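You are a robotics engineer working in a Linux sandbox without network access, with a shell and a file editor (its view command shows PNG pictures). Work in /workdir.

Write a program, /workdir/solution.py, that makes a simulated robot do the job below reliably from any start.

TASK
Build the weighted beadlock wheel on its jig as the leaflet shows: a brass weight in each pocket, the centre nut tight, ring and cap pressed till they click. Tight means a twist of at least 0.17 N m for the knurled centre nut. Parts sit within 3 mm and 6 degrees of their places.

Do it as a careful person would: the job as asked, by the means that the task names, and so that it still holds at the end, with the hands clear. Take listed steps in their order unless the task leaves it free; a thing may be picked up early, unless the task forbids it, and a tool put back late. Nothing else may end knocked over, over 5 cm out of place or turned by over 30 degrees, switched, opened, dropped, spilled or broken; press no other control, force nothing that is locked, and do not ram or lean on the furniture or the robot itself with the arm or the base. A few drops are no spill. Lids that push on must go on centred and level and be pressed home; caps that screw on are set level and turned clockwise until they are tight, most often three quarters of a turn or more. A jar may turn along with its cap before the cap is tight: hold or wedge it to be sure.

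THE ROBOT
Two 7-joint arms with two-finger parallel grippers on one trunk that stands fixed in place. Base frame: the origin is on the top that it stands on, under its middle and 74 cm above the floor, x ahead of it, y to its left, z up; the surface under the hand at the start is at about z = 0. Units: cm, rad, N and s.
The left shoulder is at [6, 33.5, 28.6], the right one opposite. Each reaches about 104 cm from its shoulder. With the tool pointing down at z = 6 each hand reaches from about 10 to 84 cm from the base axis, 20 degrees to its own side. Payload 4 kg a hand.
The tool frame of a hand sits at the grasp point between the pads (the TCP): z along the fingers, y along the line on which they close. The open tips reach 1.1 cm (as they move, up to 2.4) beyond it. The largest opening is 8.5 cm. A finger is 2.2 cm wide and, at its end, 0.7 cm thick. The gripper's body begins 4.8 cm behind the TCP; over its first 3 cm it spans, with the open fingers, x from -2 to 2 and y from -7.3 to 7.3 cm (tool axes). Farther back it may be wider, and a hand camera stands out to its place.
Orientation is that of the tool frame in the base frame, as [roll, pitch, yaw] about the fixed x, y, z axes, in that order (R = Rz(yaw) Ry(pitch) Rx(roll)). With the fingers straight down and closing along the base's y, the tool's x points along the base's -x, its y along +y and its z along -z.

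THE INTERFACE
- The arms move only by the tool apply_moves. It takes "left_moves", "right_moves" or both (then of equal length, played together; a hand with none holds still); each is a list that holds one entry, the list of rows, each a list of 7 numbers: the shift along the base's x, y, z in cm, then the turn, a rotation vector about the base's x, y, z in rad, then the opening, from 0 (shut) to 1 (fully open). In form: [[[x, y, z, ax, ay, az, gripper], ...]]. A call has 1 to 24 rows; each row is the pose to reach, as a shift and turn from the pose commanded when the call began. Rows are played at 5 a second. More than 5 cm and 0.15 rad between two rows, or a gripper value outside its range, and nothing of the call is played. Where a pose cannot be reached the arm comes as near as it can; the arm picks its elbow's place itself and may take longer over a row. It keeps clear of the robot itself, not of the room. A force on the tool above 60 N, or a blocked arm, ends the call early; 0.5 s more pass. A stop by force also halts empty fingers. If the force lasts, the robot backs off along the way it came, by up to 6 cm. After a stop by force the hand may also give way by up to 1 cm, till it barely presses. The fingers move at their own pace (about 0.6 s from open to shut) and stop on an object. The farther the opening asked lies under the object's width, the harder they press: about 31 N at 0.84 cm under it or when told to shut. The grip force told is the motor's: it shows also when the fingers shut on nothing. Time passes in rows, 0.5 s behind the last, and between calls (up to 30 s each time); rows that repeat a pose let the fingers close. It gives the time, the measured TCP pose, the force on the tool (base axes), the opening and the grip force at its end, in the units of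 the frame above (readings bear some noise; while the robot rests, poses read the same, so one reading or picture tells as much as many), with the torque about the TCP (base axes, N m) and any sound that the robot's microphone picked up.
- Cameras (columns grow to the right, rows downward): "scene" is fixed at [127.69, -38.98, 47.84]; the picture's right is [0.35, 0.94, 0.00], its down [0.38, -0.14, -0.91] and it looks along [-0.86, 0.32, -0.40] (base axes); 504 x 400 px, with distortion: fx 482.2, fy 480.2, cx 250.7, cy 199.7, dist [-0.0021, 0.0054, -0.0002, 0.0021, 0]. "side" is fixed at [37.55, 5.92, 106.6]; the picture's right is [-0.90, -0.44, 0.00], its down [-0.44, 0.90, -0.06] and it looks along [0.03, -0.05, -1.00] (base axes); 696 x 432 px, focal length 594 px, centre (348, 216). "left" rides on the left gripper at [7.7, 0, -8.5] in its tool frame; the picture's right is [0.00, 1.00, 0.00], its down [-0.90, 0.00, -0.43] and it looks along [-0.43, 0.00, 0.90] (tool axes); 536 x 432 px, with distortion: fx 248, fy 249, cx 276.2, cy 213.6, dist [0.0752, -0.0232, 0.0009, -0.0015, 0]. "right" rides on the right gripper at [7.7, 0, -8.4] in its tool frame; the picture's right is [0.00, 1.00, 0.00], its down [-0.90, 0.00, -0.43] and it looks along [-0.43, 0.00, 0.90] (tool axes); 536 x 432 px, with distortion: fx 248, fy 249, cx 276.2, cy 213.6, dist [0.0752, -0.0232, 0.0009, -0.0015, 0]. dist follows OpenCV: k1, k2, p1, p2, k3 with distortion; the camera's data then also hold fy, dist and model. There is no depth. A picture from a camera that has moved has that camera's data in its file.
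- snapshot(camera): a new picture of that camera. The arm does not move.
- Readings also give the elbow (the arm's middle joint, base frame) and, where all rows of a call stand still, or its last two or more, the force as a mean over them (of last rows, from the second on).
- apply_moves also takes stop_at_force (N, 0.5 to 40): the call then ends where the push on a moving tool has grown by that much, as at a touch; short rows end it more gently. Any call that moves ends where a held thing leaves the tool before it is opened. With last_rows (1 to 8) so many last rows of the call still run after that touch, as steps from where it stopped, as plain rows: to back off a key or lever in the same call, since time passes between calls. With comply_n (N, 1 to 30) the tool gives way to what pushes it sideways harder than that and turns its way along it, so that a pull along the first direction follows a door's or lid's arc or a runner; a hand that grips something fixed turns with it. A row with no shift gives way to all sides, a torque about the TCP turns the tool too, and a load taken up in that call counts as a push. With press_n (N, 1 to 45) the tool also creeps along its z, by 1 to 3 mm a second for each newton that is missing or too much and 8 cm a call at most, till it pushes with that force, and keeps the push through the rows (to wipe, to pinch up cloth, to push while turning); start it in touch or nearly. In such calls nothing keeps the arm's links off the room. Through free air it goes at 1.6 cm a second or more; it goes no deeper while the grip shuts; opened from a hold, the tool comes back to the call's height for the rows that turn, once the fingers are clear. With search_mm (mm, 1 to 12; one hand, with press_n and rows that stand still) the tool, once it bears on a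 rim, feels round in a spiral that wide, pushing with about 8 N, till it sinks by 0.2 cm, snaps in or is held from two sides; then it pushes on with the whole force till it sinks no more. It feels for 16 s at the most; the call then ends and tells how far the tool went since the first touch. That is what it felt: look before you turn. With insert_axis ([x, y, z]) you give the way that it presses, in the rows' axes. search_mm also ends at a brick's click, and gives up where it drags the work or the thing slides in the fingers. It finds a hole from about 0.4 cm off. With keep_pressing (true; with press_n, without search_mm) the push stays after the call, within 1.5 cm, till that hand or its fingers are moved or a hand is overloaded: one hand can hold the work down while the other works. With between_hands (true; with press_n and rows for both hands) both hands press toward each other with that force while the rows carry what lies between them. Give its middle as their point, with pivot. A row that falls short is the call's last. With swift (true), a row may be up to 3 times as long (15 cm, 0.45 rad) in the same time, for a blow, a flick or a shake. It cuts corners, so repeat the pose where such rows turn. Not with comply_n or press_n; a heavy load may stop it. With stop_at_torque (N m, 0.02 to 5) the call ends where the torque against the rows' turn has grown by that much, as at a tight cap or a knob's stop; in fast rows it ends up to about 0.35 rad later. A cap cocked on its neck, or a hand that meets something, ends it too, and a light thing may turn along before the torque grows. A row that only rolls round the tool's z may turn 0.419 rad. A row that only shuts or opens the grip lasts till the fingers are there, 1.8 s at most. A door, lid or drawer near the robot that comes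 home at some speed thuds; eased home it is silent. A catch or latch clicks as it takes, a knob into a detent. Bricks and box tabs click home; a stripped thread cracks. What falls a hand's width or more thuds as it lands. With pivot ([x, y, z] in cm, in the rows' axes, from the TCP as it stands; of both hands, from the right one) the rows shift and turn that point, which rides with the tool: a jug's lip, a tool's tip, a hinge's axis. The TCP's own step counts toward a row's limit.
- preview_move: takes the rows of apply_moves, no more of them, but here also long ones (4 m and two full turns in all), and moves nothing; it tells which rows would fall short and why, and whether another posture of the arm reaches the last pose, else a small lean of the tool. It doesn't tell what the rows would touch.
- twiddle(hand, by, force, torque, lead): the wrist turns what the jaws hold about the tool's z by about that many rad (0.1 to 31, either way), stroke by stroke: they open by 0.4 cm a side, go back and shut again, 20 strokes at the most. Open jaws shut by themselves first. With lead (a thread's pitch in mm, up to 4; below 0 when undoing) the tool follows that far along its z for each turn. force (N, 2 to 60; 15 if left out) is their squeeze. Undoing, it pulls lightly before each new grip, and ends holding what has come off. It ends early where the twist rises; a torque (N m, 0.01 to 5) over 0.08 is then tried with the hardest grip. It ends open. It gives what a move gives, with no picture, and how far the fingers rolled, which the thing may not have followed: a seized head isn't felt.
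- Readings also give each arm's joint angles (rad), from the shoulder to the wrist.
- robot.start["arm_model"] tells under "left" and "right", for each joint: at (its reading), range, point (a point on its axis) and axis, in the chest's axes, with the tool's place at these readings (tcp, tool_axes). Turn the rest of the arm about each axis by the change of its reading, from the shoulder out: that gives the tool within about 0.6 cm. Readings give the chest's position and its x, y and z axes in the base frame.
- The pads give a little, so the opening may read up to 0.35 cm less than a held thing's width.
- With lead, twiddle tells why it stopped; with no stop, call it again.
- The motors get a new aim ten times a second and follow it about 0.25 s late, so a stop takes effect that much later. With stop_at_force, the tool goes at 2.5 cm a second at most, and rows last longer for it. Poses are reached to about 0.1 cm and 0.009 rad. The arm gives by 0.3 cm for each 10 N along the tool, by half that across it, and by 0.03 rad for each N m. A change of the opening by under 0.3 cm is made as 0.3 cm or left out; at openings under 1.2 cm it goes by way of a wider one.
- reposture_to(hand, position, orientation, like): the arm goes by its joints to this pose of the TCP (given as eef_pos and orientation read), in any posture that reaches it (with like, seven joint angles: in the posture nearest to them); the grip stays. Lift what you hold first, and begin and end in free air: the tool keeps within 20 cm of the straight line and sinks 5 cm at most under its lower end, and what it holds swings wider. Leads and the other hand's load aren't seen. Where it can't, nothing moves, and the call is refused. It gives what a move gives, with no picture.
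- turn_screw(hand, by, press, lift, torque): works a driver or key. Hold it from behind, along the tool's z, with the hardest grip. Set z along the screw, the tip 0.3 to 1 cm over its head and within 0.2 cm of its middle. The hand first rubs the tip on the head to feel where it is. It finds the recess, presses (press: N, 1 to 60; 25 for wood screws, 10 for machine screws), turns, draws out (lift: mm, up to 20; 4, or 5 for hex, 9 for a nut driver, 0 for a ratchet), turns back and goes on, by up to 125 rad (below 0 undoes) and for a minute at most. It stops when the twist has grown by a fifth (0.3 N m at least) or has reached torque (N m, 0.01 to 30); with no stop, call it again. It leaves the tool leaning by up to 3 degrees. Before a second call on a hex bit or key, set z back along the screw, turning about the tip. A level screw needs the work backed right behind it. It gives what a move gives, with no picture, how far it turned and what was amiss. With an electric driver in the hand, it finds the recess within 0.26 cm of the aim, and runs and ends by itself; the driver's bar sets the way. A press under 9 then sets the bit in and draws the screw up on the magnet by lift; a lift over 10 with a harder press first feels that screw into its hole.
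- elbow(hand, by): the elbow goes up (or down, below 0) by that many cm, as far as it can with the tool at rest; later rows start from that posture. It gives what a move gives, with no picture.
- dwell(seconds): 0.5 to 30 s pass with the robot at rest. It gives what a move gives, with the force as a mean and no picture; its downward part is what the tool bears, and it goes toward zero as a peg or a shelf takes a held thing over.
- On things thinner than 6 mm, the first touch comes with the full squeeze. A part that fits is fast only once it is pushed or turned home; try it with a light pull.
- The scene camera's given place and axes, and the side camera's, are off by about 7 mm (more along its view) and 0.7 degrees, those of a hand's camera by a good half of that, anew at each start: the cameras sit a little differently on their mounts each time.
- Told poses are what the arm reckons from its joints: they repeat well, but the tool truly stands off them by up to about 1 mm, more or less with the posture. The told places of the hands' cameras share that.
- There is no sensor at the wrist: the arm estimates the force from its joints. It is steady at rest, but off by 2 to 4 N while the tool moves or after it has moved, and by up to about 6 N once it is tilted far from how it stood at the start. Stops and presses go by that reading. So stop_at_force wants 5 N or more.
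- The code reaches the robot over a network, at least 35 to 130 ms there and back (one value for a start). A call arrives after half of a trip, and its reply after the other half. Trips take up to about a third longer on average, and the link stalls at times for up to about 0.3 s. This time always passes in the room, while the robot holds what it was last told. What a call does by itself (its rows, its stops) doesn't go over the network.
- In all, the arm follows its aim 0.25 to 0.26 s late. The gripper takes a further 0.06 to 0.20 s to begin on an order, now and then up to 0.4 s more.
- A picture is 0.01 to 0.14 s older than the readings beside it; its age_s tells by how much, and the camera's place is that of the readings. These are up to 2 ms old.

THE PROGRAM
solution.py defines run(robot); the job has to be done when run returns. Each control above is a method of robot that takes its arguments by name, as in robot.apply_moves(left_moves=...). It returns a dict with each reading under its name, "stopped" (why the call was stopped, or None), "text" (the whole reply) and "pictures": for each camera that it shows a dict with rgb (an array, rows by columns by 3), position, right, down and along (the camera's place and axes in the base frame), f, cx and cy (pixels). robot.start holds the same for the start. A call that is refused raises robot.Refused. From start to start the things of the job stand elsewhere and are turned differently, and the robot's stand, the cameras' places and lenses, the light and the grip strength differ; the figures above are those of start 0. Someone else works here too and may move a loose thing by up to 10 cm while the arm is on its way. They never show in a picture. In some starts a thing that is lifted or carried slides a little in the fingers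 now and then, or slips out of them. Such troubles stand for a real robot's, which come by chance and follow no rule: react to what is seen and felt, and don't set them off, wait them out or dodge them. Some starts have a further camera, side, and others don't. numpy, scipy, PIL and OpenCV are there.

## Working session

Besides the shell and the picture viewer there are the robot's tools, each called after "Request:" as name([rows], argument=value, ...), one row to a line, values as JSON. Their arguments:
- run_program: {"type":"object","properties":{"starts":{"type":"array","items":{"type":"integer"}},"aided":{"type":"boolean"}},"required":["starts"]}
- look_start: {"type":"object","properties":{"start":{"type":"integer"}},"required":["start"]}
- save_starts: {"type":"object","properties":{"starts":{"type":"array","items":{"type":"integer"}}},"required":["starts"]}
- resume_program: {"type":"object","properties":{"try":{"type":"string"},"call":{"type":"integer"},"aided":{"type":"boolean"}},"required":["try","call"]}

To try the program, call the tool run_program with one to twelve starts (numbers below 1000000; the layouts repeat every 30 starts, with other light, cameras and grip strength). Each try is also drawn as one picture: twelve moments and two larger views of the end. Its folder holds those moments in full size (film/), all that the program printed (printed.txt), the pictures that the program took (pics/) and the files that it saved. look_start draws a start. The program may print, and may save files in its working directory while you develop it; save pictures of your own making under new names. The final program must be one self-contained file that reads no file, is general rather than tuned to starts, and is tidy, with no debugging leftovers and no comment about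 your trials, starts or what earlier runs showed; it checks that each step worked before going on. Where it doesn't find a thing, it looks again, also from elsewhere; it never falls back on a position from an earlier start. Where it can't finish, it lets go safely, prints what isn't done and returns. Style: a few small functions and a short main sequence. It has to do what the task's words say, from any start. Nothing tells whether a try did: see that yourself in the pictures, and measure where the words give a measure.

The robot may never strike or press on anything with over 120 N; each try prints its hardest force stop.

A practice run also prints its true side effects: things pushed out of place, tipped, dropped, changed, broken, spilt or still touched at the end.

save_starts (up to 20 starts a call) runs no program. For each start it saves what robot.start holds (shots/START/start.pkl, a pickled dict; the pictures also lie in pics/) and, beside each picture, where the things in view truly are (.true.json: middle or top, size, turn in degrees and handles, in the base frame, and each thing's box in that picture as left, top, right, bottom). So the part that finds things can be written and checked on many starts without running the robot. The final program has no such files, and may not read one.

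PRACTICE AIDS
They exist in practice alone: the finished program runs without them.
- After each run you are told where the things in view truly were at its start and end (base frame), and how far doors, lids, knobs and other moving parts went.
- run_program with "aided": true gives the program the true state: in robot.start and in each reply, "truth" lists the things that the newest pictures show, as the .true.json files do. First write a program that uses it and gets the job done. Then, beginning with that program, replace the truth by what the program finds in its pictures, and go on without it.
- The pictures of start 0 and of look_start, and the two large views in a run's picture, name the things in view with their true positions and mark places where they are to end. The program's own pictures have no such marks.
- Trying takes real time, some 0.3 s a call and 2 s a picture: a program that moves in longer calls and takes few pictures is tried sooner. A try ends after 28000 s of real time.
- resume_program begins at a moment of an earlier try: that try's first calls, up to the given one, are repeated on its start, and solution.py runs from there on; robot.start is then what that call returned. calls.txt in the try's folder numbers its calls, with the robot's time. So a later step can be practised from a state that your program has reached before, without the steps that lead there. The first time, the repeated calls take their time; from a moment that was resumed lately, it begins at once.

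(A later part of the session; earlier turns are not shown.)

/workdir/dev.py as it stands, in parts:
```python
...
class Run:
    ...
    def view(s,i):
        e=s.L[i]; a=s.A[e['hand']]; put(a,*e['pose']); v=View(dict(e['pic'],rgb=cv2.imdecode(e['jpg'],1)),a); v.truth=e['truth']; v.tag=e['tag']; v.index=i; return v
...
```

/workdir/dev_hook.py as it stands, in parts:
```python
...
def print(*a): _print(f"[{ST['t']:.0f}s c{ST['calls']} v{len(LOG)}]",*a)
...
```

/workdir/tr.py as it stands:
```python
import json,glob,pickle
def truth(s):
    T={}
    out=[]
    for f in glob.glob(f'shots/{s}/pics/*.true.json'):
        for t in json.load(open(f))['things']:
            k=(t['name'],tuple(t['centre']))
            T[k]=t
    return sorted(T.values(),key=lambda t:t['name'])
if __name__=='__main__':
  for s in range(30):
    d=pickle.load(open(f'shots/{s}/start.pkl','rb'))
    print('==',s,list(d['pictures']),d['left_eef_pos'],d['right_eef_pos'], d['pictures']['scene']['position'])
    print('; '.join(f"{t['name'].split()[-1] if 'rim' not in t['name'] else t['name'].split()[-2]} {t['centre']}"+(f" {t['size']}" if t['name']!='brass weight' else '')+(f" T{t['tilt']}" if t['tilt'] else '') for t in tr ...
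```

```bash
cd /workdir && cat src/f_bench.py
```

```text
# ---------------------------------------------------------------- the bench

class Bench:
    """The two arms and what is known of the table."""

    def __init__(self, robot):
        self.arms = [Arm(robot, 'left'), Arm(robot, 'right')]
        self.active, self.refused = self.arms[1], robot.Refused
        self.survey, self.jig, self.scenery = None, None, robot_balls()
        self.loose, self.built, self.fallen = [], [], []
        self.failed_grasps, self.disturbed = [], False
        self.pockets, self.filled = np.arange(6) * np.pi / 3, np.zeros(6, bool)  # directions, and which hold a weight

    def other(self, arm):
        return self.arms[arm is self.arms[0]]

    def serves_jig(self, arm):
        return 27.5 < apart(arm.shoulder, self.jig) < 66

    def wanted(self, name):
        return ORDER.count(name) - sum(thing.name == name for thing in self.built)

    def missing(self):
        return [name for name in dict.fromkeys(ORDER) if self.wanted(name) > 0]

    def parking(self, arm):
        """Out to the side where the mat goes on; else a wall may be there, and the arm points ahead."""
        return arm.drawn_in(0.7 * arm.side * bool(self.survey and self.survey.shows_mat(arm.station(34, 0.8, 0))))

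    def obstacles(self, arm, but=()):
        idle = self.other(arm)
        place, yaw, _ = self.parking(idle)
        joints = *links(idle, place, tool_axes(yaw))[0], place + 3 * UP
        return np.vstack([self.scenery, balls(link_points(joints), 6), balls([idle.shoulder], 6.6)]
                         + [balls_of(thing) for thing in self.loose + self.built if thing not in but])

    def way(self, arm, *goal):
        """Poses that lead to a goal, if need be by stops with the hand upright or drawn in high; None if none do."""
        obstacles, opening = self.obstacles(arm), max(arm.opening, arm.asked)
        stops = [None, (at_height(arm.position, 14), arm.yaw, 0), arm.drawn_in(arm.outward(arm.position)),
                 arm.drawn_in(arm.outward(goal[0])), (at_height(goal[0], 14), goal[1], 0), goal]

        @cache
        def way_to(stop):
            position, yaw, tilt = stops[stop]
            if room(arm, position, tool_axes(yaw, tilt), opening, obstacles, arm.load, slack=1) > 0:
                for before in range(stop):
                    begin = way_to(before) if before else []
                    if begin is not None and (end := clear_route(arm, stops[stop], obstacles, opening, stops[before])):
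                        return begin + end
        return way_to(len(stops) - 1)

    def swing(self, arm, position, yaw, tilt):
        poses = self.way(arm, position, yaw, tilt)
        if not poses:
            raise Failed(f'the {arm.hand} arm found no way to {position.round()}')
        arrived = arm.play(poses[1:])
        if arrived or np.linalg.norm(arm.position - poses[0][0]) > 5:
            arm.trail = poses
        if not arrived:
            arm.retrace()
            raise Failed(f'the {arm.hand} arm was held up on its way')

    def park(self, arm):
        if np.linalg.norm(arm.position - self.parking(arm)[0]) > 2:
            arm.asked = 4.0
            self.swing(arm, *self.parking(arm))

    def travel(self, arm, position, yaw, tilt=0.0):
        self.park(self.other(arm))
        self.active = arm
        self.swing(arm, position, yaw, tilt)

    def overview(self, shift=0.0):
        """Views from high up, farther out only where the nearer ones show the mat."""
        views = []
        for arm in self.active, self.other(self.active):
            for radius, swing, turns in STATIONS:
                place = arm.station(radius, swing, 33)
                if len(turns) == 3 or Survey(views, heights=[0]).shows_mat(place):
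                    for turn in turns:
                        self.travel(arm, place, arm.outward(place) + turn + shift)
                        views.append(arm.look())
        return views

    def take_stock(self, views):
        self.survey = Survey(views)
        if self.jig is None:
            self.jig = self.survey.candidates('jig', 1, [])[0].position
            self.built = [Thing('jig', self.jig)]
        self.scenery = np.vstack([robot_balls(), scenery_balls(self.survey, self.jig)])
        for arm in self.arms:
            arm.edges = self.survey.edges
        self.loose = []
        for name in 'tyre', 'hub', 'disc', 'ring', 'cap', 'plate', 'inner rim', 'outer rim', 'nut', 'weight':
            self.loose += self.survey.candidates(name, self.wanted(name), self.loose + self.built)

    def calibrate(self, arm):
        obstacles, views = self.obstacles(arm), []
        for turn in (-2.2, -0.75, 0.75, 2.2):
            yaw = arm.outward(self.jig) + turn
            for back, aside, z in ((0, 0, 11), (6, 5 * np.sign(turn), 15)):
                places = [self.jig + tool_axes(yaw) @ [-back, -aside, -z - more] + away * heading(yaw - turn)
                          for more in (0, 3, 6, 10) for away in (0, 3, 6, 9)]
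                for place in [p for p in places if room(arm, p, tool_axes(yaw), arm.opening, obstacles) > 1.5][:1]:
                    self.travel(arm, place, yaw)
                    views.append(arm.look())
        arm.mount, arm.jig, error = calibrate(arm, views, self.jig)
        if error > 0.5:
            raise Failed('the jig was not found')

    def prepare(self):
        """Surveys the table and calibrates both hand cameras on the jig."""
        for arm in sorted(self.arms, key=lambda arm: -arm.side * arm.position[1]):
            arm.asked = 4.0
            arm.unfold()
            arm.play(arm.route(self.parking(arm), height=33))
        views = self.overview()
        self.take_stock(views)
        for arm in self.active, self.other(self.active):
            self.calibrate(arm)
        self.jig = self.built[0].position = self.active.jig
        self.take_stock([view.correct(view.arm.mount) for view in views])

    def viewpoint(self, thing, arms, turn):
        """A free pose from which a thing shows well, the wrist turned about as asked."""
        options = [(6 * abs(tilt) + 0.3 * distance + 2 * abs(t - turn) + self.bother(arm, thing),
                    arm, arm.outward(thing.position) + t, tilt, distance)
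                   for arm in arms for t in np.arange(-2.4, 2.5, 0.3) for tilt in (0, -0.25, 0.25, -0.5, 0.5)
                   for distance in (6, 10, 14, 19, 25)]
        obstacles = {arm: self.obstacles(arm) for arm in arms}
        for wanted, (_, arm, yaw, tilt, distance) in product((True, False), sorted(options, key=lambda o: o[0])):
            axes = tool_axes(yaw, tilt)
            place = at_height(thing.middle, 3) - axes @ [1, 0, distance]
            if sees(place, axes, thing, obstacles[arm]) == wanted and room(arm, place, axes, 4, obstacles[arm]) > 1.5:
                if self.way(arm, place, yaw, tilt):
                    return arm, place, yaw, tilt
        raise Failed(f'the {thing.name} is out of reach')

    def bother(self, arm, thing):
        """A cost for changing arms and for reaching over to the other arm's side."""
        return 0.5 * (arm is not self.active) + 0.1 * max(-arm.side * thing.position[1] - 12, 0)

    def close_views(self, thing):
        arm, views = self.viewpoint(thing, self.arms, 0)[0], []
        for turn in (-1.2, 1.2) if wrap(arm.yaw - arm.outward(arm.position)) < 0 else (1.2, -1.2):
            arm.asked = 4.0
            self.travel(*self.viewpoint(thing, [arm], turn))
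            views.append(arm.look())
        return views

    def plausible(self, thing):
        """Other parts mimic a part on the wheel, and a weight on the disc, so there it has to fit well."""
        away, discs = apart(thing.middle, self.jig), [other.position for other in self.loose if other.name == 'disc']
        if thing.name == 'weight' and any(apart(disc, thing.middle) < 2.8 for disc in discs):
            return bool(thing.upright and thing.ground > 0.5 and thing.quality > SURE)
        if thing.name == 'weight' and thing.on_wheel:
            return bool(thing.ground > 5.5 and thing.quality > SURE + 0.05)
        if thing.name in TOPPLING and away < 3 and not self.wanted('disc'):
            return bool(thing.on_wheel and away < 0.4 and thing.quality > SURE)
        return bool(thing.quality > FOUND)

    def inspect(self, guess):
        """Looks closely at a likely place, and corrects what is known of it and of its neighbours."""
        views = self.close_views(guess)
        thing = recognise(guess, views, self.jig)
        if (self.disturbed or thing.quality < SURE) and not (thing.on_wheel and thing.name in TOPPLING):
            odd = recognise_odd(thing if thing.quality > FOUND else guess, views)
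            thing = odd if odd.quality > max(SURE, 1.2 * thing.quality) else thing
        self.loose.remove(guess)
        for i, other in enumerate(self.loose):
            if other.name == thing.name != guess.name:
                self.loose[i] = Thing(guess.name, other.position)
            elif apart(other.position, guess.position) < 6 + other.part.radius:
                better = recognise(other, views, self.jig)
                self.loose[i] = better if self.plausible(better) and better.name == other.name else other
        if not self.plausible(thing):
            return None
        self.loose.append(thing)
        if thing.name == 'disc' and not self.weights_on(thing):
            weight = sweep(Thing('weight', thing.position + 0.7 * UP), views, FLAT, (2.4, 2.4))
            weight = refine(weight, views, FLAT)
            self.loose += [weight] * self.plausible(weight)
        return thing

    def weights_on(self, thing, margin=0.0):
        return [other for other in self.loose
                if other.name == 'weight' and apart(other.middle, thing.position) < thing.part.radius + margin]

    def awkwardness(self, thing):
        """What lies on the wheel goes first; what is by the mast or on its side is left till there is more room."""
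        return 9 * max(16 - apart(thing.position, [0, 0]), 0) + 99 * (not thing.upright) - 999 * thing.on_wheel \
            + self.bother(self.active, thing) - self.active.side * thing.position[1]

    def find(self, name):
        """A part's exact pose; where it is not at its likely places, the table is surveyed again."""
        spare, self.fallen = self.fallen, []
        for shift in (0.3, -0.3, 0.15, None):
            while (guesses := [thing for thing in self.loose if thing.name == name]) or spare:
                if not guesses:
                    self.loose.append(spare.pop(0))
                elif (thing := self.inspect(min(guesses, key=self.awkwardness))) and thing.name == name:
                    return thing
            if shift:
                self.take_stock(self.overview(shift))
                spare = self.survey.candidates(name, 2, self.loose + self.built)
        raise Stuck(f'the {name} was not found')
```

```bash
cd /workdir && cat src/g_handle.py
```

```text
# ---------------------------------------------------------------- picking up and putting down

def corner(tilt, x):
    """How far the lower corner of a leaning finger lies under the point x of its tip."""
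    return 1.1 * abs(np.sin(tilt)) - x * np.sin(tilt)


def leeway(height, tilt, x):
    """How far a leaning finger may reach past a point till its corner is so much lower than the point."""
    return (height - corner(tilt, x)) / np.cos(tilt)


def setting(name, upright_tilt):
    """The hand's tilt for setting a part down, and how many quarter turns it then lacks to be upright."""
    if name not in TOPPLING and abs(upright_tilt) > 2:
        return -1.15, 1  # on its edge and a little beyond, so that it sinks over face up
    least, most = RIGHTING.get(name, (0, -0.7, 0.7))[1:]
    for quarters in 0, 1, -1, 2:
        tilt = wrap(upright_tilt + quarters * np.pi / 2)
        if abs(np.clip(tilt, least, most) - tilt) < (0.24 if name == 'weight' else 0.03):
            return np.clip(tilt, least, most), abs(quarters)
    raise Failed(f'the {name} cannot be set down')


@dataclass
class Grasp:
    arm: Arm
    yaw: float
    tilt: float
    offset: float  # of the part from the pads' middle
    side: int      # on which side of the fingers a part lies that is gripped by its wall
    gap: float     # by which the fingers open wider than the part

    @property
    def axes(self):
        return tool_axes(self.yaw, self.tilt)

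    def is_plain(self, bench, thing):
        """Whether the thing can go to the jig in this grip."""
        return thing.upright and not self.tilt and not self.offset and bench.serves_jig(self.arm)

    def resembles(self, yaw, tilt, offset):
        difference = np.outer([tilt, offset], heading(yaw)) - np.outer([self.tilt, self.offset], heading(self.yaw))
        return abs(np.sin(yaw - self.yaw)) < 0.2 and abs(difference).max() < 0.17

    def upright_tilt(self, thing):
        """The tilt at which the hand would hold the thing upright."""
        return self.tilt - np.arctan2(thing.axis @ heading(self.yaw), thing.axis[2])

    def by_ends(self, thing):
        return abs(thing.axis @ self.axes[:, 1]) > 0.9

    def width(self, thing):
        if thing.upturned:
            return 2 * thing.part.radius
        return thing.part.height if self.by_ends(thing) else thing.part.width

    def contact(self, thing):
        """A point of the thing, and where the pads take it: across them, and how far in from their tips."""
        part, tilt = thing.part, self.upright_tilt(thing)
        if thing.upright or thing.leaning:
            x = self.offset + 0.7 * np.clip(tilt / 0.5, -1, 1)
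            tippy = thing.name == 'ring' and (thing.leaning or thing.ground > REST_TOP - 0.4)
            height = max(part.tip, part.floor + corner(tilt, x))
            return thing.position + thing.axis * height, x, tippy * (0.35 if thing.leaning else 0.2)
        if self.by_ends(thing):
            x = self.offset + 0.7 * np.clip(self.tilt / 0.5, -1, 1)
            return thing.middle, x, leeway(part.radius - 0.12, self.tilt, x)
        if thing.name not in TOPPLING:
            return at_height(thing.position, thing.ground), 0.95, leeway(0, self.tilt, 0.95)
        hold, xs = RIGHTING[thing.name][0] + self.offset, np.linspace(-0.7, 0.7, 29)
        point, (tilt, quarters) = thing.position + thing.axis * hold, setting(thing.name, tilt)
        later = (hold - part.floor, part.radius - 0.1, part.height - hold - 0.1)[quarters]
        depths = np.minimum(leeway(point[2] - thing.ground - 0.1, self.tilt, xs), leeway(later, tilt, xs))
        return point, xs[depths.argmax()], min(depths.max(), 0.6)

    def position(self, thing):
        """Where the TCP goes so that the pads cover the thing and their lower corners stay clear."""
        point, x, depth = self.contact(thing)
        return point - self.axes @ [x, self.side * thing.part.wall, tip_reach(self.width(thing)) - depth]

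    def hover(self, thing):
        return backed_off(self.position(thing), self.axes, 4)

    def room(self, thing, obstacles):
        """The least gap with the fingers open, shut and on their way in."""
        place, width, least = self.position(thing), self.width(thing), 3
        for position, opening in (place, width + self.gap), (place, width), (self.hover(thing), width + self.gap):
            if least > TIGHT:
                least = min(least, room(self.arm, position, self.axes, opening, obstacles))
        return least


def hand_poses(arm, thing):
    """The ways to take a thing, as yaw, tilt, offset and cost; plain ones are cheapest."""
    direction, lean = np.arctan2(thing.axis[1], thing.axis[0]), np.arccos(np.clip(thing.axis[2], -1, 1))
    yaws = [(arm.outward(thing.position) + turn, 0.4 * abs(turn)) for turn in np.arange(-23, 24) * 0.13]
    if thing.upright:
        ways = [(0, 0, 0)] + [(tilt, 0, 4 + 10 * abs(tilt)) for tilt in (-0.2, 0.2, -0.35, 0.35, -0.5, 0.5, 0.62)]
        ways += [(0, -0.55, 3.85), (0, 0.55, 3.85)] * (thing.name == 'weight')
    elif thing.leaning:
        return [(direction + np.pi * back + turn, (-1) ** back * share * lean, 0, 9 * abs(turn) - 5 * share)
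                for back, turn, share in product((0, 1), (0, -0.25, 0.25), (1, 0.5, 0))]
    elif not thing.upturned:
        along = [(0, 0.62, 0, 0.6), (1, -0.95, 0, 1)] + [(1, -0.75, 0, 0.8)] * (thing.name == 'weight')
        along += [(back, tilt, offset, 10 + 5 * abs(tilt) + offset) for back in (0, 1) for tilt in (0, -0.3, 0.3)
                  for offset in {0, 0.9 * (thing.name == 'hub')}]
        across = [*product([0], (0, -0.5, 0.5, -0.9, 0.9)), *product((-0.5, -0.25, 0.25, 0.5), [0])]
        return [(direction + np.pi * back, *way) for back, *way in along] + [
            (direction + turn, tilt, offset, 14 + 1.5 * abs(offset) + 4 * abs(tilt))
            for turn in (-np.pi / 2, np.pi / 2) for tilt, offset in across if thing.name != 'hub']
    elif thing.name not in TOPPLING:
        ways = [(0.7, 0, 0)]
    else:
        ways = [(tilt, 0, 10 * (abs(tilt) < 0.6)) for tilt in (-0.95, 0.62, 0, -0.35, 0.35)]
    return [(yaw, tilt, offset, cost + more) for (yaw, cost), (tilt, offset, more) in product(yaws, ways)]


def grasps(bench, thing):
    """All grasps of a thing with their costs; one like those that just failed is dearer."""
    for arm in bench.arms:
        base = bench.bother(arm, thing) + 4 * (not bench.serves_jig(arm))
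        for (yaw, tilt, offset, cost), side in product(hand_poses(arm, thing), (1, -1) if thing.part.wall else (1,)):
            alike = sum(grasp.resembles(yaw, tilt, offset) for grasp in bench.failed_grasps)
            yield base + cost + 5 * alike, arm, yaw, tilt, offset, side


def clear_grasps(bench, thing, dearest=np.inf, without=(), least=0.05):
    """The grasps that leave room, the best first; one that leaves little counts as dearer."""
    obstacles = {arm: bench.obstacles(arm, but=[thing, *without]) for arm in bench.arms}
    if thing.leaning:
        obstacles = {arm: points[points[:, 2] > REST_TOP] for arm, points in obstacles.items()}
    queue = [(cost + 2 * (1.1 - gap), i, gap, False, option) for i, (cost, *option) in enumerate(grasps(bench, thing))
             for gap in (1.1, 0.6)]
    heapify(queue)
    while queue and queue[0][0] < dearest:
        cost, i, gap, checked, option = heappop(queue)
        grasp = Grasp(*option, gap)
        if checked:
            yield grasp
        elif (free := grasp.room(thing, obstacles[grasp.arm])) > least:
            blind = not sees(grasp.hover(thing), grasp.axes, thing, obstacles[grasp.arm])
            heappush(queue, (cost + 2 * blind + 2 * max(1 - free, 0) + 20 * max(0.35 - free, 0), i, gap, True, option))


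def plan_grasp(bench, thing, least=0.05):
    return next((grasp for grasp in islice(clear_grasps(bench, thing, least=least), 40)
                 if bench.way(grasp.arm, grasp.hover(thing), grasp.yaw, grasp.tilt)), None)


def last_look(bench, arm, thing):
    """The thing's place as the hand that hovers over it sees it."""
    if not sees(arm.position, arm.axes, thing, bench.obstacles(arm)):
        return thing
    views = [arm.look()]
    seen = refine(sweep(thing, views, FLAT, (0.25, 0.25)), views, FLAT)
    if seen.quality < 0.6 * thing.quality:
        raise Failed(f'the {thing.name} has moved')
    return seen


def pick(bench, thing, grasp):
    arm, axes, width = grasp.arm, grasp.axes, grasp.width(thing)
    arm.asked = width + grasp.gap
    bench.failed_grasps.append(grasp)
    bench.travel(arm, grasp.hover(thing), grasp.yaw, grasp.tilt)
    seen = last_look(bench, arm, thing)
    place = grasp.position(seen)
    arm.line(backed_off(place, axes, 2), axes)
    if arm.feel(place, axes, 0.4):
        arm.settle(place, axes)
    elif np.linalg.norm(arm.position - place) > 0.2 + 0.2 * thing.leaning:
        arm.back_off(5)
        raise Failed(f'the fingers met something beside the {thing.name}')
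    arm.open_to(0)
    if abs(arm.opening - width + 0.05) > 0.3:
        arm.let_go()
        arm.back_off(5)
        raise Dropped(f'the fingers missed the {thing.name}')
    bench.failed_grasps.clear()
    arm.take_in(seen)
    arm.load.position[1] += grasp.side * thing.part.wall - arm.load.middle[1]
    arm.sighted = sighting(arm)
    bench.loose.remove(thing)
    away = apart(seen.middle, bench.jig)
    under_tyre = not bench.wanted('tyre') and away < PARTS['tyre'].radius + thing.part.radius + 0.8
    if under_tyre and not thing.on_wheel:
        arm.line(arm.position + at_height((seen.middle - bench.jig) * 1.5 / away, 1), step=0.5)
    arm.back_off(4 if grasp.tilt else 6.5)


def sighting(arm):
    """How well the load shows at each of SLIDES across the fingers."""
    return ndimage.gaussian_filter1d(match(arm.held, [arm.look()], SLIDES[:, None] * arm.axes[:, 0]), 1)


def check_load(arm):
    """Makes sure that the load still sits in the fingers as it did when they took it."""
    scores, first = sighting(arm), SLIDES[np.argmax(arm.sighted * (abs(SLIDES) < 0.21))]
    if scores[abs(SLIDES - first) < 0.11].max() < 0.86 * scores.max():
        raise Failed(f'the {arm.load.name} has slid in the fingers')


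def upright_tilt(arm):
    return np.arctan2(-arm.load.axis[0], -arm.load.axis[2])


def free_spots(bench, radius, shun):
    """Places on the bare mat that an arm which serves the jig reaches from above, the nearest first."""
    spots = GRID[::8, ::8][clearing(bench.survey.mat & bench.survey.table)[::8, ::8] > radius + 2.5]
    spots = spots[apart(spots, bench.jig) > radius + 9]
    for thing in bench.loose:
        spots = spots[apart(spots, thing.middle) > radius + max(thing.part.radius, thing.part.height / 2) + 3]
    for place in shun:
        spots = spots[apart(spots, place) > radius + 10]
    reach = [apart(spots, arm.shoulder) for arm in bench.arms if bench.serves_jig(arm)]
    spots = spots[np.any([(r > 28 + radius) & (r < 66) for r in reach], 0) & (spots[:, 0] > 15)]
    return spots[np.argsort(apart(spots, bench.active.position) + apart(spots, bench.jig))]


def plan_put_down(bench, arm, shun):
    """A free place and a pose of the hand that sets the load down there, as nearly upright as may be."""
    load, obstacles, above = arm.load, bench.obstacles(arm), max(arm.load.part.height + 2, 5) * UP
    tilt, quarters = (0, 1) if abs(load.axis[1]) > 0.9 else setting(load.name, upright_tilt(arm))
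    for spot, turn in product(free_spots(bench, load.part.radius, shun), sorted(np.arange(-2.4, 2.5, 0.4), key=abs)):
        yaw = arm.outward(spot) + turn
        axes = tool_axes(yaw, tilt)
        thing = Thing(load.name, spot, axes @ load.axis)
        thing = Thing(load.name, spot - UP * thing.ground, thing.axis)
        place = thing.position - axes @ load.position
        if all(room(arm, position, axes, arm.opening + 1, obstacles) > 1.5 for position in (place, place + above)):
            if not quarters or load.name not in TOPPLING:
                thing, quarters = Thing(load.name, spot - 2.5 * quarters * heading(yaw)), 0
            if any(clear_grasps(bench, thing, 9 if quarters else 3.5)) and bench.way(arm, place + above, yaw, tilt):
                return thing, place, above, yaw, tilt
    raise Failed(f'there is no free place for the {load.name}')


def put_down(bench, arm, shun=()):
    thing, place, above, yaw, tilt = plan_put_down(bench, arm, shun)
    bench.travel(arm, place + above, yaw, tilt)
    for z, step in (1.2, 0.4), (-0.6, 0.15), (-0.6, 0.15):
        if arm.position[2] > place[2] + 0.15:
            arm.feel(place + z * UP, tool_axes(yaw, tilt), step)
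    arm.let_go()
    bench.loose.append(thing)
    arm.line(place + above, step=2)


def fetch(bench, name):
    """Takes a part upright in a plain grip; one that allows no such grip is first moved to a free place."""
    for _ in range(8):
        thing = bench.find(name)
        if grasp := get_at(bench, thing):
            pick(bench, thing, grasp)
            if grasp.is_plain(bench, thing):
                return grasp.arm
            put_down(bench, grasp.arm)
    raise Failed(f'the {name} could not be brought into a good grip')


def roll_out(bench, hub):
    """Rolls the lying hub under the shut fingertips toward the freer side; tells whether there was room to."""
    across, top = np.arctan2(hub.axis[0], -hub.axis[1]), hub.position + 0.9 * hub.axis + (1.2 + tip_reach(0)) * UP
    others = bench.obstacles(bench.active, but=[hub])[:, :3]
    free, way = max((cdist([hub.bulk + 3 * side * heading(across)], others).min(), side) for side in (1, -1))
    start, end = top + np.outer([-0.7, 2.8], way * heading(across))
    for arm, yaw in product((bench.active, bench.other(bench.active)), (across, across + np.pi)):
        axes, obstacles = tool_axes(yaw), bench.obstacles(arm, but=[hub])
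        if free > 1.8 and all(room(arm, place, axes, 0, obstacles) > 0 for place in (start, end)):
            if bench.way(arm, start + 4 * UP, yaw, 0):
                arm.asked = 0
                bench.travel(arm, start + 4 * UP, yaw)
                arm.feel(start - 0.4 * UP, axes)
                arm.line(at_height(end, arm.position[2]), axes, 0.3, press_n=7)
                arm.back_off(5)
                bench.failed_grasps.clear()
                return True
    return False


def get_at(bench, thing):
    """A grasp for a thing; None if it, or another thing that was in the way, has first been moved."""
    burdened = thing.name == 'disc' and bench.weights_on(thing)
    grasp = None if burdened else plan_grasp(bench, thing)
    if thing.name == 'hub' and not thing.upright and (bench.failed_grasps or not grasp) and roll_out(bench, thing):
        return None
    if grasp:
        return grasp
    near = [other for other in bench.loose if other is not thing and apart(other.position, thing.position) < 16]
    near.sort(key=lambda other: apart(other.position, thing.position) - other.part.radius)
    if any(clear_grasps(bench, thing, without=near)) and any(move_aside(bench, other) for other in near):
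        return None
    if not burdened and (grasp := plan_grasp(bench, thing, least=TIGHT)):
        return grasp
    raise Failed(f'the {thing.name} cannot be gripped where it is')


def move_aside(bench, guess, plan=plan_grasp):
    """Tells whether the place is clear now."""
    thing = bench.inspect(guess) if guess in bench.loose else None
    grasp = thing and plan(bench, thing)
    if grasp:
        pick(bench, thing, grasp)
        put_down(bench, grasp.arm, shun=[thing.position])
    return bool(grasp or not thing)
```

```bash
cd /workdir && cat src/h_build.py; cat dev_hook.py; cat lg.sh sm.sh
```

```text
# ---------------------------------------------------------------- building

def probes():
    """Aims round a point, the nearest first."""
    rings = [radius * heading(np.arange(count) * 2 * np.pi / count * stride)
             for radius, count, stride in ((0, 2, 1), (0.12, 7, 3), (0.23, 11, 4), (0.34, 13, 5))]
    return np.vstack(rings)


def bring_over(bench, arm, target, yaws):
    """Carries the load upright to stand just over a point; gives the tool's axes there."""
    obstacles, tilt = bench.obstacles(arm), upright_tilt(arm)
    hover = at_height(target, max(target[2] + 1.5, SHAFT_TOP + 0.8 - arm.load.part.tip))

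    def pose(point, yaw):
        return point - tool_axes(yaw, tilt) @ arm.load.position, tool_axes(yaw, tilt)
    yaw = max(yaws, key=lambda yaw: min(room(arm, *pose(hover, yaw), arm.opening + 1, obstacles), 0.3))
    bench.travel(arm, pose(hover, yaw)[0], yaw, tilt)
    check_load(arm)
    if any(arm.feel(*pose(target, yaw), 0.4) for _ in range(3)):
        arm.settle(*pose(target, yaw))
        return tool_axes(yaw, tilt)
    raise Failed(f'something was in the way of the {arm.load.name}')


def lower(arm, target, axes):
    """Lowers the load to a point; where it is held up, it taps round for the opening."""
    for i, probe in enumerate(probes()):
        place = target + probe - axes @ arm.load.position
        if i:
            arm.line(at_height(place, arm.position[2] + 0.3), axes)
        arm.feel(place - 0.1 * UP, axes, 0.2)
        if arm.over(target) < arm.load.part.slack:
            return
    raise Failed(f'the {arm.load.name} did not go down to its seat')


def release(bench, arm, gap=0.9):
    bench.built.append(arm.held)
    arm.let_go(gap)
    arm.rise_to(15)


def round_yaws(arm):
    return arm.outward(arm.jig) + np.array([0, 0.8, -0.8, 1.6, -1.6])


def set_on(bench, arm):
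    """Threads the load over the shaft and down to its seat."""
    axes = bring_over(bench, arm, at_height(arm.jig, SHAFT_TOP + 0.45), round_yaws(arm))
    lower(arm, at_height(arm.jig, arm.load.part.seat), axes)
    if arm.feel(arm.position - 1.2 * UP, axes, 0.15):
        raise Stuck(f'nothing on the jig bears the {arm.load.name}')


def fit_plain(bench, arm):
    set_on(bench, arm)
    release(bench, arm)


def fit_hub(bench, arm):
    """Turns the hub on the socket under a light push till its hex foot drops in."""
    seat = at_height(arm.jig, arm.load.part.seat)
    axes = bring_over(bench, arm, seat + 1.3 * UP, round_yaws(arm))
    for i, probe in enumerate(probes()[1:9]):
        arm.settle(seat + probe + 1.2 * UP - axes @ arm.load.position, axes)
        arm.feel(seat + probe + 0.3 * UP - axes @ arm.load.position, axes, 0.1)
        if arm.over(seat) > 0.5:
            turns = Rotation.from_rotvec(np.linspace(0.05, 1.2, 23)[:, None] * UP * (-1) ** i).as_matrix() @ axes
            arm.play([(at_height(seat + probe - turned @ arm.load.position, arm.position[2]), turned)
                      for turned in turns], press_n=10, stop_at_torque=0.3)
            axes = tool_axes(arm.yaw, upright_tilt(arm))
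        if 0.15 < arm.over(seat) < 0.6:
            arm.press(10)
        if arm.over(seat) < 0.25:
            return release(bench, arm)
    raise Failed('the hub did not go into its socket')


def pocket(arm, angle, z):
    return at_height(arm.jig, z) + 1.55 * heading(angle)


def look_down(bench, arm, z=13):
    """A view from straight over the jig."""
    obstacles = bench.obstacles(arm)
    for yaw in sorted(arm.outward(arm.jig) + np.arange(-2.4, 2.5, 0.2), key=lambda yaw: abs(wrap(yaw - arm.yaw))):
        place = at_height(arm.jig, z) - 7.7 * heading(yaw)
        if room(arm, place, tool_axes(yaw), arm.opening, obstacles) > 1.5:
            bench.travel(arm, place, yaw)
            return arm.look()
    raise Failed('the jig cannot be seen from above')


def read_pockets(bench, arm):
    """Finds how the inner rim is turned and which of its pockets hold a weight."""
    view = look_down(bench, arm)
    edge, _ = circle(0.55, 0, 0.1)
    angles = bench.pockets + np.linspace(-np.pi / 6, np.pi / 6, 121)[:, None]
    strengths = []
    for z in (5.8, 6.6):
        centres = pocket(arm, angles, z)[:, :, None]
        pixels = view.project(centres + edge)
        normals = pixels - view.project(centres)
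        strength = contrast(view, pixels, normals / np.linalg.norm(normals, axis=-1, keepdims=True))
        strengths.append((strength / (strength + 3 * EDGE)).mean(-1))
    bench.pockets = angles[ndimage.gaussian_filter1d(np.max(strengths, 0).mean(1), 2).argmax()]
    tops = view.project(pocket(arm, bench.pockets, 6.6)[:, None] + 0.7 * edge)
    brass, glare = (view.sample(view.colours[colour], tops).mean(1) for colour in ('brass', 'glare'))
    bench.filled = brass + glare * bench.filled > 0.3
    bench.built = [thing for thing in bench.built if thing.name != 'weight']
    bench.built += [Thing('weight', pocket(arm, angle, 4.4)) for angle in bench.pockets[bench.filled]]


def fit_inner_rim(bench, arm):
    fit_plain(bench, arm)
    read_pockets(bench, arm)


def fit_weight(bench, arm):
    """Sets a weight part way into an empty pocket, the fingers to either side of the shaft, and lets it drop."""
    index = bench.filled.argmin()
    angle = bench.pockets[index]
    axes = bring_over(bench, arm, pocket(arm, angle, 6.25), [angle, angle + np.pi])
    lower(arm, pocket(arm, angle, 5.35), axes)
    release(bench, arm, 0.6)
    bench.filled[index] = True
    read_pockets(bench, arm)
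    if not bench.filled[index]:
        raise Dropped('a weight did not stay in its pocket')


def fit_ring(bench, arm):
    """Lays the ring on and presses it home with the fingertips."""
    fit_plain(bench, arm)
    arm.open_to(4.5)
    for turn, force in ((0, 22), (1.5, 28), (-0.8, 35), (0.7, 42)):
        axes = tool_axes(arm.outward(arm.jig) + turn)
        arm.line(at_height(arm.jig, 12.4), axes)
        arm.feel(at_height(arm.jig, 10.9), axes, 0.15)
        arm.press(force, rows=10)
        arm.rise_to(14)
        if arm.clicked:
            return
    bench.built.pop()
    raise Stuck('the ring did not click')


def fit_nut(bench, arm):
    """Runs the nut down its thread, then tightens it twice over."""
    set_on(bench, arm)
    nut, lowest, arm.load, tight = arm.held, arm.position[2] - 0.75, None, 0
    for _ in range(9):
        arm.reading = arm.robot.twiddle(hand=arm.hand, by=12.5, lead=1.25, force=15, torque=0.25 + 0.04 * tight)
        tight, gone = tight + arm.told('rose to the torque'), arm.told('nothing')
        arm.open_to(3.6)
        if gone or tight == 2:
            break
        arm.line(at_height(arm.jig, max(arm.position[2], lowest)), tool_axes(arm.yaw))
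    arm.rise_to(15)
    if not tight:
        raise Dropped('the nut fell off the shaft') if gone else Stuck('the nut did not come tight')
    bench.built.append(nut)


def fit_cap(bench, arm):
    seat = at_height(arm.jig, arm.load.part.seat)
    axes = bring_over(bench, arm, seat + 0.8 * UP, round_yaws(arm))
    for i, probe in enumerate(probes()[1:9]):
        place = seat + probe - axes @ arm.load.position
        arm.settle(place + 0.7 * UP, axes)
        arm.feel(place - 0.3 * UP, axes, 0.15)
        arm.press(min(16 + 4 * i, 32))
        if arm.clicked:
            return release(bench, arm)
    raise Failed('the cap did not click')


FITTING = {'hub': fit_hub, 'inner rim': fit_inner_rim, 'weight': fit_weight,
           'ring': fit_ring, 'nut': fit_nut, 'cap': fit_cap}


def clear_jig(bench):
    while weights := bench.weights_on(bench.built[0], margin=0.3):
        move_aside(bench, weights[0], plan=get_at)


def build(bench, name):
    if bench.wanted(name):
        FITTING.get(name, fit_plain)(bench, fetch(bench, name))


def look_on_jig(bench, arm, name):
    """A part that fell by the jig may have landed in its place, or on top of the wheel."""
    guess = Thing(name, at_height(bench.jig, PARTS[name].seat))
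    if name != 'weight':
        bench.fallen = [guess]
    else:
        bench.loose.append(guess)
        if not bench.inspect(guess):
            read_pockets(bench, arm)


def recover(bench, trouble):
    """After a step that failed: puts down what a hand holds, and looks for what fell."""
    arm, bench.disturbed = bench.active, True
    if arm.load:
        arm.rise_to(arm.position[2] + SHAFT_TOP + 1 - arm.held.position[2])
        put_down(bench, arm)
    place = arm.position
    if not bench.way(arm, *bench.parking(arm)):
        arm.retrace()
    if isinstance(trouble, Dropped):
        arm.feel(at_height(arm.position, max(arm.position[2], 15)), step=0.5)
        bench.take_stock(bench.overview())
        if apart(place, bench.jig) < 9:
            look_on_jig(bench, arm, bench.missing()[0])


def persist(bench, step, *arguments):
    trouble = None
    for _ in range(7):
        try:
            if trouble:
                print(f'Trying again, as {trouble}.')
                recover(bench, trouble)
            return step(bench, *arguments)
        except (Failed, bench.refused) as failure:
            trouble = failure
    raise Stuck(trouble)


def withdraw(bench):
    """Empties the hands and takes them clear of the work."""
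    for arm in bench.active, bench.other(bench.active):
        with suppress(Failed, bench.refused):
            if arm.load:
                recover(bench, None)
        with suppress(Failed, bench.refused):
            if arm.load:
                arm.feel(at_height(arm.position, 2), step=0.4)
                arm.let_go()
            arm.rise_to(15)
            bench.park(arm)


def run(robot):
    bench = Bench(robot)
    try:
        persist(bench, Bench.prepare)
        persist(bench, clear_jig)
        while missing := bench.missing():
            persist(bench, build, missing[0])
        print('The wheel is built.')
    except (Stuck, robot.Refused) as trouble:
        print(f'Stopped, as {trouble}. Not done: {", ".join(bench.missing())}.')
    withdraw(bench)

import sys,pickle,traceback,time
NM={'hex hub':'hub','brass disc':'disc','inner rim':'inner rim','trail tyre':'tyre','retaining plate':'plate','spoked outer rim':'outer rim','brass weight':'weight','beadlock ring':'ring','knurled centre nut':'nut','hub cap':'cap','leaflet':'leaflet','weight block':'block','ring rest':'rest'}
LOG=[]; TAG=['']; ST=dict(t=0,calls=0,truth=None,bench=None)
_print=print
def print(*a): _print(f"[{ST['t']:.0f}s c{ST['calls']} v{len(LOG)}]",*a)
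def _look(self):
    r=self.robot.snapshot(camera=self.hand); p=dict(r['pictures'][self.hand]); v=View(p,self); ST['truth']=r.get('truth')
    LOG.append(dict(tag=TAG[0],hand=self.hand,jpg=cv2.imencode('.png',p['rgb'])[1],pic={k:x for k,x in p.items() if k!='rgb'},pose=v.hand,truth=r.get('truth'),time=ST['t'],load=self.load and (self.load.name,self.load.position.copy(),self.load.axis.copy())))
    return v
Arm.look=_look
STD=('time_s','hardest press','stops so far','left_','right_','chest','left joints allow','right joints allow')
class Timed:
    def __init__(s,r): s._r=r; s.start=r.start; s.Refused=r.Refused; s.t0=time.time()
    def __getattr__(s,n):
        f=getattr(s._r,n)
        def g(**k):
            ST['calls']+=1; r=f(**k); ST['t']=r.get('time_s',ST['t'])
            if n!='snapshot':
                h=k.get('hand') or ('left' if 'left_moves' in k else 'right')
                ex=[l.replace('the force on the tool changed by as much as was asked','F').replace('stopped in ','').replace(' (right hand)','').replace(' (left hand)','').replace('tool went since the first touch','went').split('; the commanded pose')[0][:230] for l in r['text'].split('\n') if l and not l.startswith(STD)]
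                if ex or 'press_n' in k: print('    ~',n if n!='apply_moves' else '',h[0],{a:b for a,b in k.items() if not a.endswith('moves') and a not in('hand','stop_at_force')} or '',r[h+'_eef_pos'],'F',r[h+'_wrist_force'],ex,r[h+'_joint angles'] if 'reach' in r['text'] else '')
                q=r[h+'_joint angles']
                if q[1]<0.0 or abs(q[0])>1.7: print('    ~ POSTURE',h,q,r[h+'_eef_pos'])
            return r
        return g
def terr(t):
    if not ST['truth'] or t is None: return ''
    c=[x for x in ST['truth'] if NM[x['name']]==t.name]
    if not c: return 'notruth'
    x=min(c,key=lambda x:np.linalg.norm(x['centre']-t.middle)); return f"err{t.middle-x['centre']}"+(f" T{x['tilt']}" if x['tilt'] else '')
def sh(t): return 'None' if t is None else f"{t.name}{t.position}"+('' if t.axis[2]>.999 else f" ax{t.axis}")+f" q{t.quality:.2f}"
def hook(owner,name,before=None,after=None,tag=None):
    f=owner[name] if isinstance(owner,dict) else getattr(owner,name)
    def g(*a,**k):
        old=TAG[0]
        if tag: TAG[0]=tag(*a)
        if before: print(before(*a))
        try: r=f(*a,**k)
        finally: TAG[0]=old
        if after: print(after(r,*a))
        return r
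    if isinstance(owner,dict): owner[name]=g
    else: setattr(owner,name,g)
G=globals()
hook(Bench,'overview',tag=lambda *a:'survey' if not LOG else f'survey{len(LOG)}')
hook(Bench,'take_stock',after=lambda r,b,v:'stock '+' '.join(f"{t.name}{t.position[:2].round()}{t.quality:.2f}" for t in b.loose))
hook(Bench,'calibrate',tag=lambda *a:'cal',after=lambda r,b,a:f"cal {a.hand} {a.mount*[1,1,1,57,57,57]} {a.jig}")
hook(Bench,'inspect',tag=lambda b,g:f'close {g.name} {len(LOG)} {g.position[0]:.2f} {g.position[1]:.2f} {g.position[2]:.2f}',after=lambda r,b,g:f"  inspect {g.name}{g.position[:2]} -> {sh(r)} {terr(r)}")
hook(G,'pick',tag=lambda b,t,g:f'hover {t.name}',after=lambda r,b,t,g:f"  picked {g.arm.hand} rel{wrap(g.yaw-g.arm.outward(t.position)):.1f} tilt{g.tilt} off{g.offset} gap{g.gap} o{g.arm.opening} load {sh(g.arm.load)}")
hook(G,'sighting',tag=lambda a:f'inhand {a.load.name}',after=lambda r,a:f"  sight {SLIDES[r.argmax()]:.2f} q{r.max():.2f} {terr(a.held)} o{a.opening}")
hook(G,'put_down',after=lambda r,b,a,*k:f"  put down {sh(b.loose[-1])}")
hook(G,'lower',after=lambda r,a,t,*k:f"  lower {a.held.position-t}")
hook(G,'read_pockets',tag=lambda *a:'pockets',after=lambda r,b,a:f"  pockets phase {np.degrees(b.pockets[0]):.1f} filled {b.filled*1} true "+str([x['yaw']%60 for x in ST['truth'] or [] if x['name']=='inner rim']))
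_init=Bench.__init__
def _i(s,r): _init(s,r); ST['bench']=s
Bench.__init__=_i
_run=run
def run(robot):
    sys.stdout=open('log.txt','w',buffering=1); np.set_printoptions(precision=2,suppress=True,linewidth=200)
    r=Timed(robot)
    try: _run(r)
    except Exception: print(traceback.format_exc())
    b=ST['bench']; pickle.dump(dict(views=LOG,checks=CHECKS,mount={a.hand:a.mount for a in b.arms},jig={a.hand:a.jig for a in b.arms}),open('views.pkl','wb'))
    if b.survey: S=b.survey; np.savez_compressed('map.npz',mat=S.mat,tall=S.tall,table=S.table,wood=S.wood)
    print('wall',round(time.time()-r.t0),'cpu',round(time.process_time()),'MB',__import__('resource').getrusage(0).ru_maxrss//1024)
CHECKS={}
def _chk(b,n):
    L=lambda T:[(t.name,t.position.tolist(),t.axis.tolist(),float(t.quality)) for t in T]
    CHECKS[ST['calls']]=dict(loose=L(b.loose),built=L(b.built),pockets=b.pockets.tolist(),filled=b.filled.tolist(),active=b.arms.index(b.active))
    return f'== {n}'
hook(G,'build',before=_chk)
hook(G,'roll_out',after=lambda r,b,h:f"  roll_out {r}")
#!/bin/bash
# lg.sh RUN_start from to
grep -v POSTURE runs/$1/log.txt | cut -c1-${4:-210} | awk -v a=${2:-0} -v b=${3:-99999} '{t=$1; gsub(/[^0-9]/,"",t); if (t+0>=a && t+0<=b) print}'
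#!/bin/bash
for d in runs/$1_start*; do echo "== ${d#runs/} $(grep -c INJECT $d/log.txt) inj"; grep -E "Trying|Stopped|built|Error" $d/log.txt | grep -v "was let go" | sed 's/Trying again, as //' | cut -c1-140; done
```

```bash
cd /workdir && cat t_v.py; grep -n "in the way" runs/041_start305/log.txt; n=$(grep -n "in the way" runs/041_start305/log.txt | head -1 | cut -d: -f1); sed -n "$((n-22)),$((n+25))p" runs/041_start305/log.txt | cut -c1-220
```

```text
import sys
exec(open('dev.py').read())
R=Run('runs/'+sys.argv[1]); ims=[]
for i in sys.argv[2:]:
    v=R.view(int(i)); ims.append(np.clip(255*(v.rgb/255.)**0.75,0,255).astype(np.uint8)[:,:,::-1].copy())
sheet(ims,3)
93:[506s c334 v83] Trying again, as something was in the way of the weight.
[432s c276 v71]     ~  r  [30.47, -3.3, 9.61] F [-1.3, 1.3, 2.5] ['row 4: F'] 
[435s c278 v71]     ~  r  [30.47, -3.54, 9.59] F [0.3, 0.1, 0.5] ['row 4: F'] 
[437s c280 v71]     ~  r  [30.59, -3.34, 9.6] F [0.2, 1.7, 0.8] ['row 4: F'] 
[439s c282 v71]     ~  r  [30.29, -3.56, 9.57] F [0.3, 1.9, -1.1] ['row 3: F'] 
[441s c284 v71]     ~  r  [30.77, -3.45, 9.6] F [0.5, -0.3, -0.1] ['row 4: F'] 
[443s c286 v71]   lower [-0.16  0.12 -0.02]
[448s c290 v72]   pockets phase -25.0 filled [1 1 1 0 0 0] true []
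[448s c290 v72] == weight
[455s c294 v74]   inspect weight[46.75 10.  ] -> weight[46.63 10.18  0.  ] q0.42 
[464s c303 v76]   sight 0.03 q0.41  o1.09
[466s c304 v76]   picked right rel0.0 tilt0 off0 gap1.1 o1.09 load weight[-0.05 -0.    3.83] ax[ 0.  0. -1.] q0.00
[470s c306 v77]   sight -0.03 q0.42  o1.09
[476s c311 v77]   lower [-0.   -0.01 -0.15]
[480s c315 v78]   pockets phase -25.0 filled [1 1 1 1 0 0] true []
[480s c315 v78] == weight
[488s c319 v80]   inspect weight[49.79 15.62] -> weight[49.74 15.57  0.  ] q0.45 
[497s c328 v82]   sight -0.03 q0.45  o1.09
[499s c329 v82]   picked right rel0.0 tilt0 off0 gap1.1 o1.09 load weight[-0.04  0.    3.83] ax[-0. -0. -1.] q0.00
[502s c331 v83]   sight -0.03 q0.33  o1.09
[504s c332 v83]     ~  r  [29.33, -5.7, 11.14] F [-0.7, 3.1, 0.4] ['row 7: F'] 
[505s c333 v83]     ~  r  [29.39, -5.86, 11.17] F [0.5, 3.0, -0.3] ['row 2: F'] 
[506s c334 v83]     ~  r  [29.34, -5.81, 11.17] F [-0.4, 0.7, -1.1] ['row 2: F'] 
[506s c334 v83] Trying again, as something was in the way of the weight.
[515s c338 v83]     ~  r  [23.98, -11.96, 3.82] F [-0.4, 2.0, 0.4] ['row 12: F'] 
[518s c340 v83]   put down weight[ 24. -12.   0.] q0.00
[518s c340 v83] == weight
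[524s c344 v85]   inspect weight[ 24. -12.] -> weight[ 24.06 -11.87   0.  ] q0.53 
[535s c352 v87]   sight -0.09 q0.37  o1.09
[536s c353 v87]   picked right rel0.4 tilt0 off0 gap1.1 o1.09 load weight[-0.03 -0.    3.79] ax[ 0.  0. -1.] q0.00
[538s c355 v88]   sight 0.03 q0.33  o1.09
[545s c360 v88]     ~  r  [29.35, -5.93, 9.02] F [1.9, 1.2, 1.4] ['row 6: F'] 
[545s c360 v88]   lower [ 0.01 -0.01 -0.12]
[549s c364 v89]   pockets phase -25.0 filled [1 1 1 1 1 0] true []
[549s c364 v89] == weight
[559s c369 v91]   inspect weight[16.25 21.  ] -> weight[16.3  20.98  0.  ] q0.47 
[574s c379 v93]   sight -0.03 q0.37  o1.09
[575s c380 v93]   picked right rel-0.1 tilt0 off0 gap1.1 o1.09 load weight[-0.04 -0.    3.79] ax[ 0.  0. -1.] q0.00
[581s c383 v94]   sight 0.12 q0.40  o1.09
[587s c387 v94]   lower [ 0.04  0.06 -0.08]
[591s c391 v95]   pockets phase -24.5 filled [1 1 1 1 1 1] true []
[591s c391 v95] == plate
[598s c395 v97]   inspect plate[45.87  4.  ] -> plate[45.9   3.92  0.  ] q0.67 
[609s c404 v99]   sight -0.09 q0.27  o1.57
[611s c405 v99]   picked right rel0.0 tilt0 off0 gap1.1 o1.57 load plate[-0.06 -0.    2.93] ax[ 0.  0. -1.] q0.00
[613s c407 v100]   sight -0.09 q0.27  o1.57
[622s c412 v100]     ~  r  [30.61, -5.01, 9.53] F [-2.0, 2.1, 0.8] ['row 21: F'] 
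[622s c412 v100]   lower [-0.03 -0.    0.  ]
[624s c413 v100]     ~  r  [30.61, -5.01, 9.53] F [-1.1, 1.4, 0.7] ['row 3: F'] 
```

View /workdir/pics/a.png

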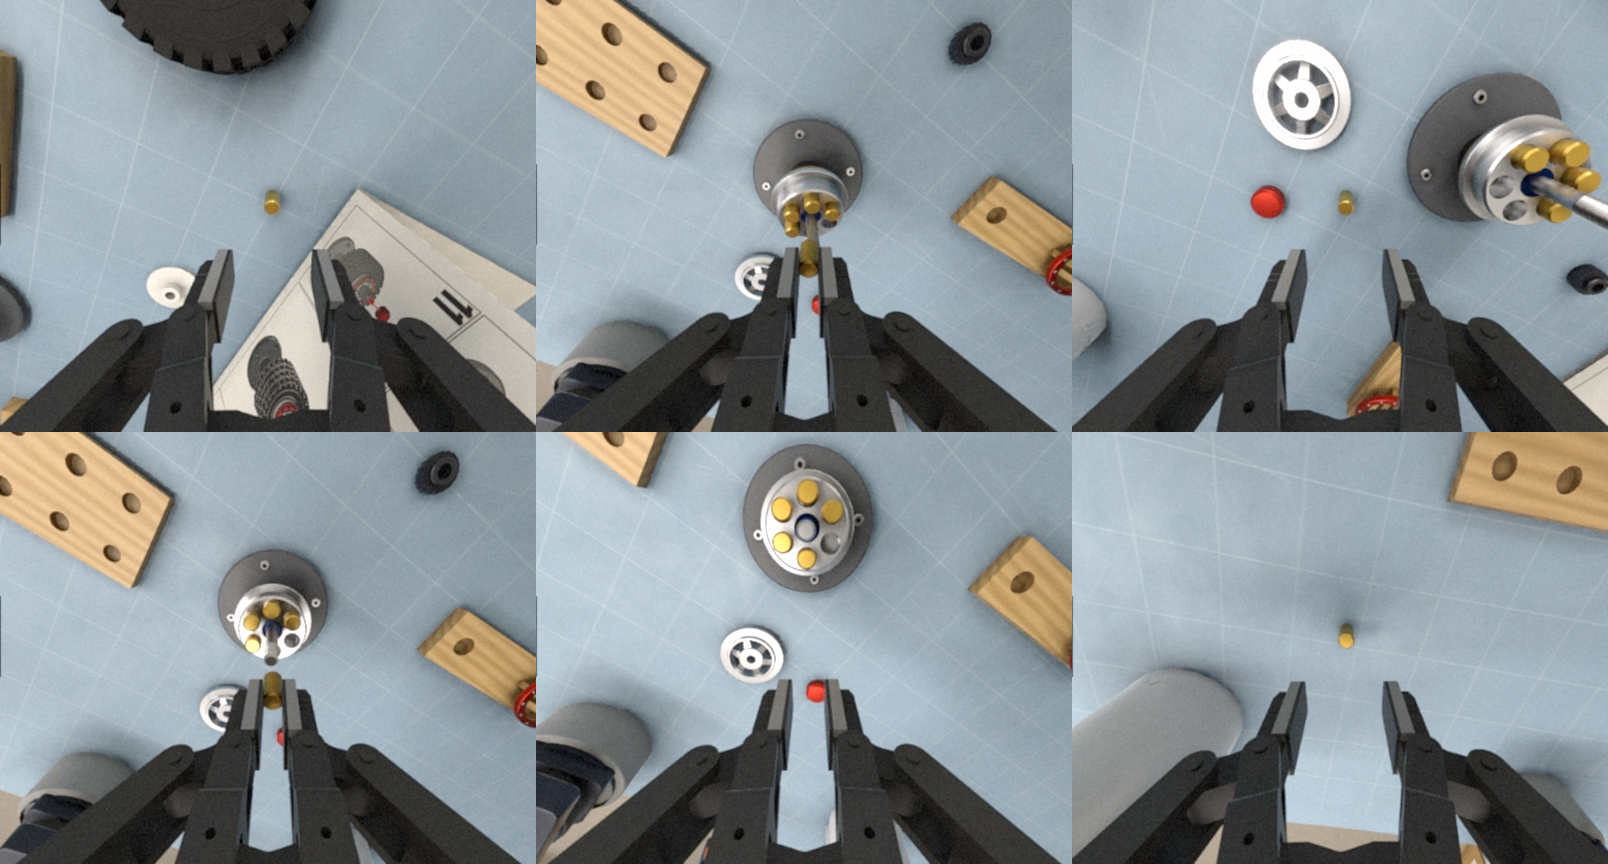

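```bash
cd /workdir && cat > t_e.py <<'E'
exec(open('dev.py').read())
ims=[]
for run,idx in (('041_start305',(76,77,82,87)),):
    R=Run('runs/'+run)
    for i in idx:
        v=R.view(i); print(i,v.hand[0],np.round(v.hand[1][:,0],2))
        im=np.clip(255*(v.rgb/255.)**0.75,0,255).astype(np.uint8)[:,:,::-1]
        ims.append(cv2.resize(im[60:300,170:380],None,fx=2.4,fy=2.4,interpolation=cv2.INTER_CUBIC))
cv2.imwrite('pics/a.png',np.hstack(ims))
E
python t_e.py; sed -n 1,400p runs/041_start305/calls.txt | sed -n '329,336p' | cut -c1-300; ls runs/041_start305
```

```text
76 [29.16 -4.45 13.26] [-0.91  0.42  0.  ]
77 [37.4  -8.65 12.92] [-0.88  0.47  0.  ]
82 [29.42 -5.94 13.24] [0.82 0.58 0.  ]
87 [29.33 -5.91 13.12] [0.82 0.57 0.  ]
329 498.7 s apply_moves
330 501.6 s apply_moves
331 501.6 s snapshot
332 503.7 s apply_moves
333 504.8 s apply_moves
334 505.8 s apply_moves
335 507.2 s apply_moves
336 509.7 s apply_moves
calls.txt
film
film.png
log.txt
map.npz
pics
printed.txt
solution.py
views.pkl
```

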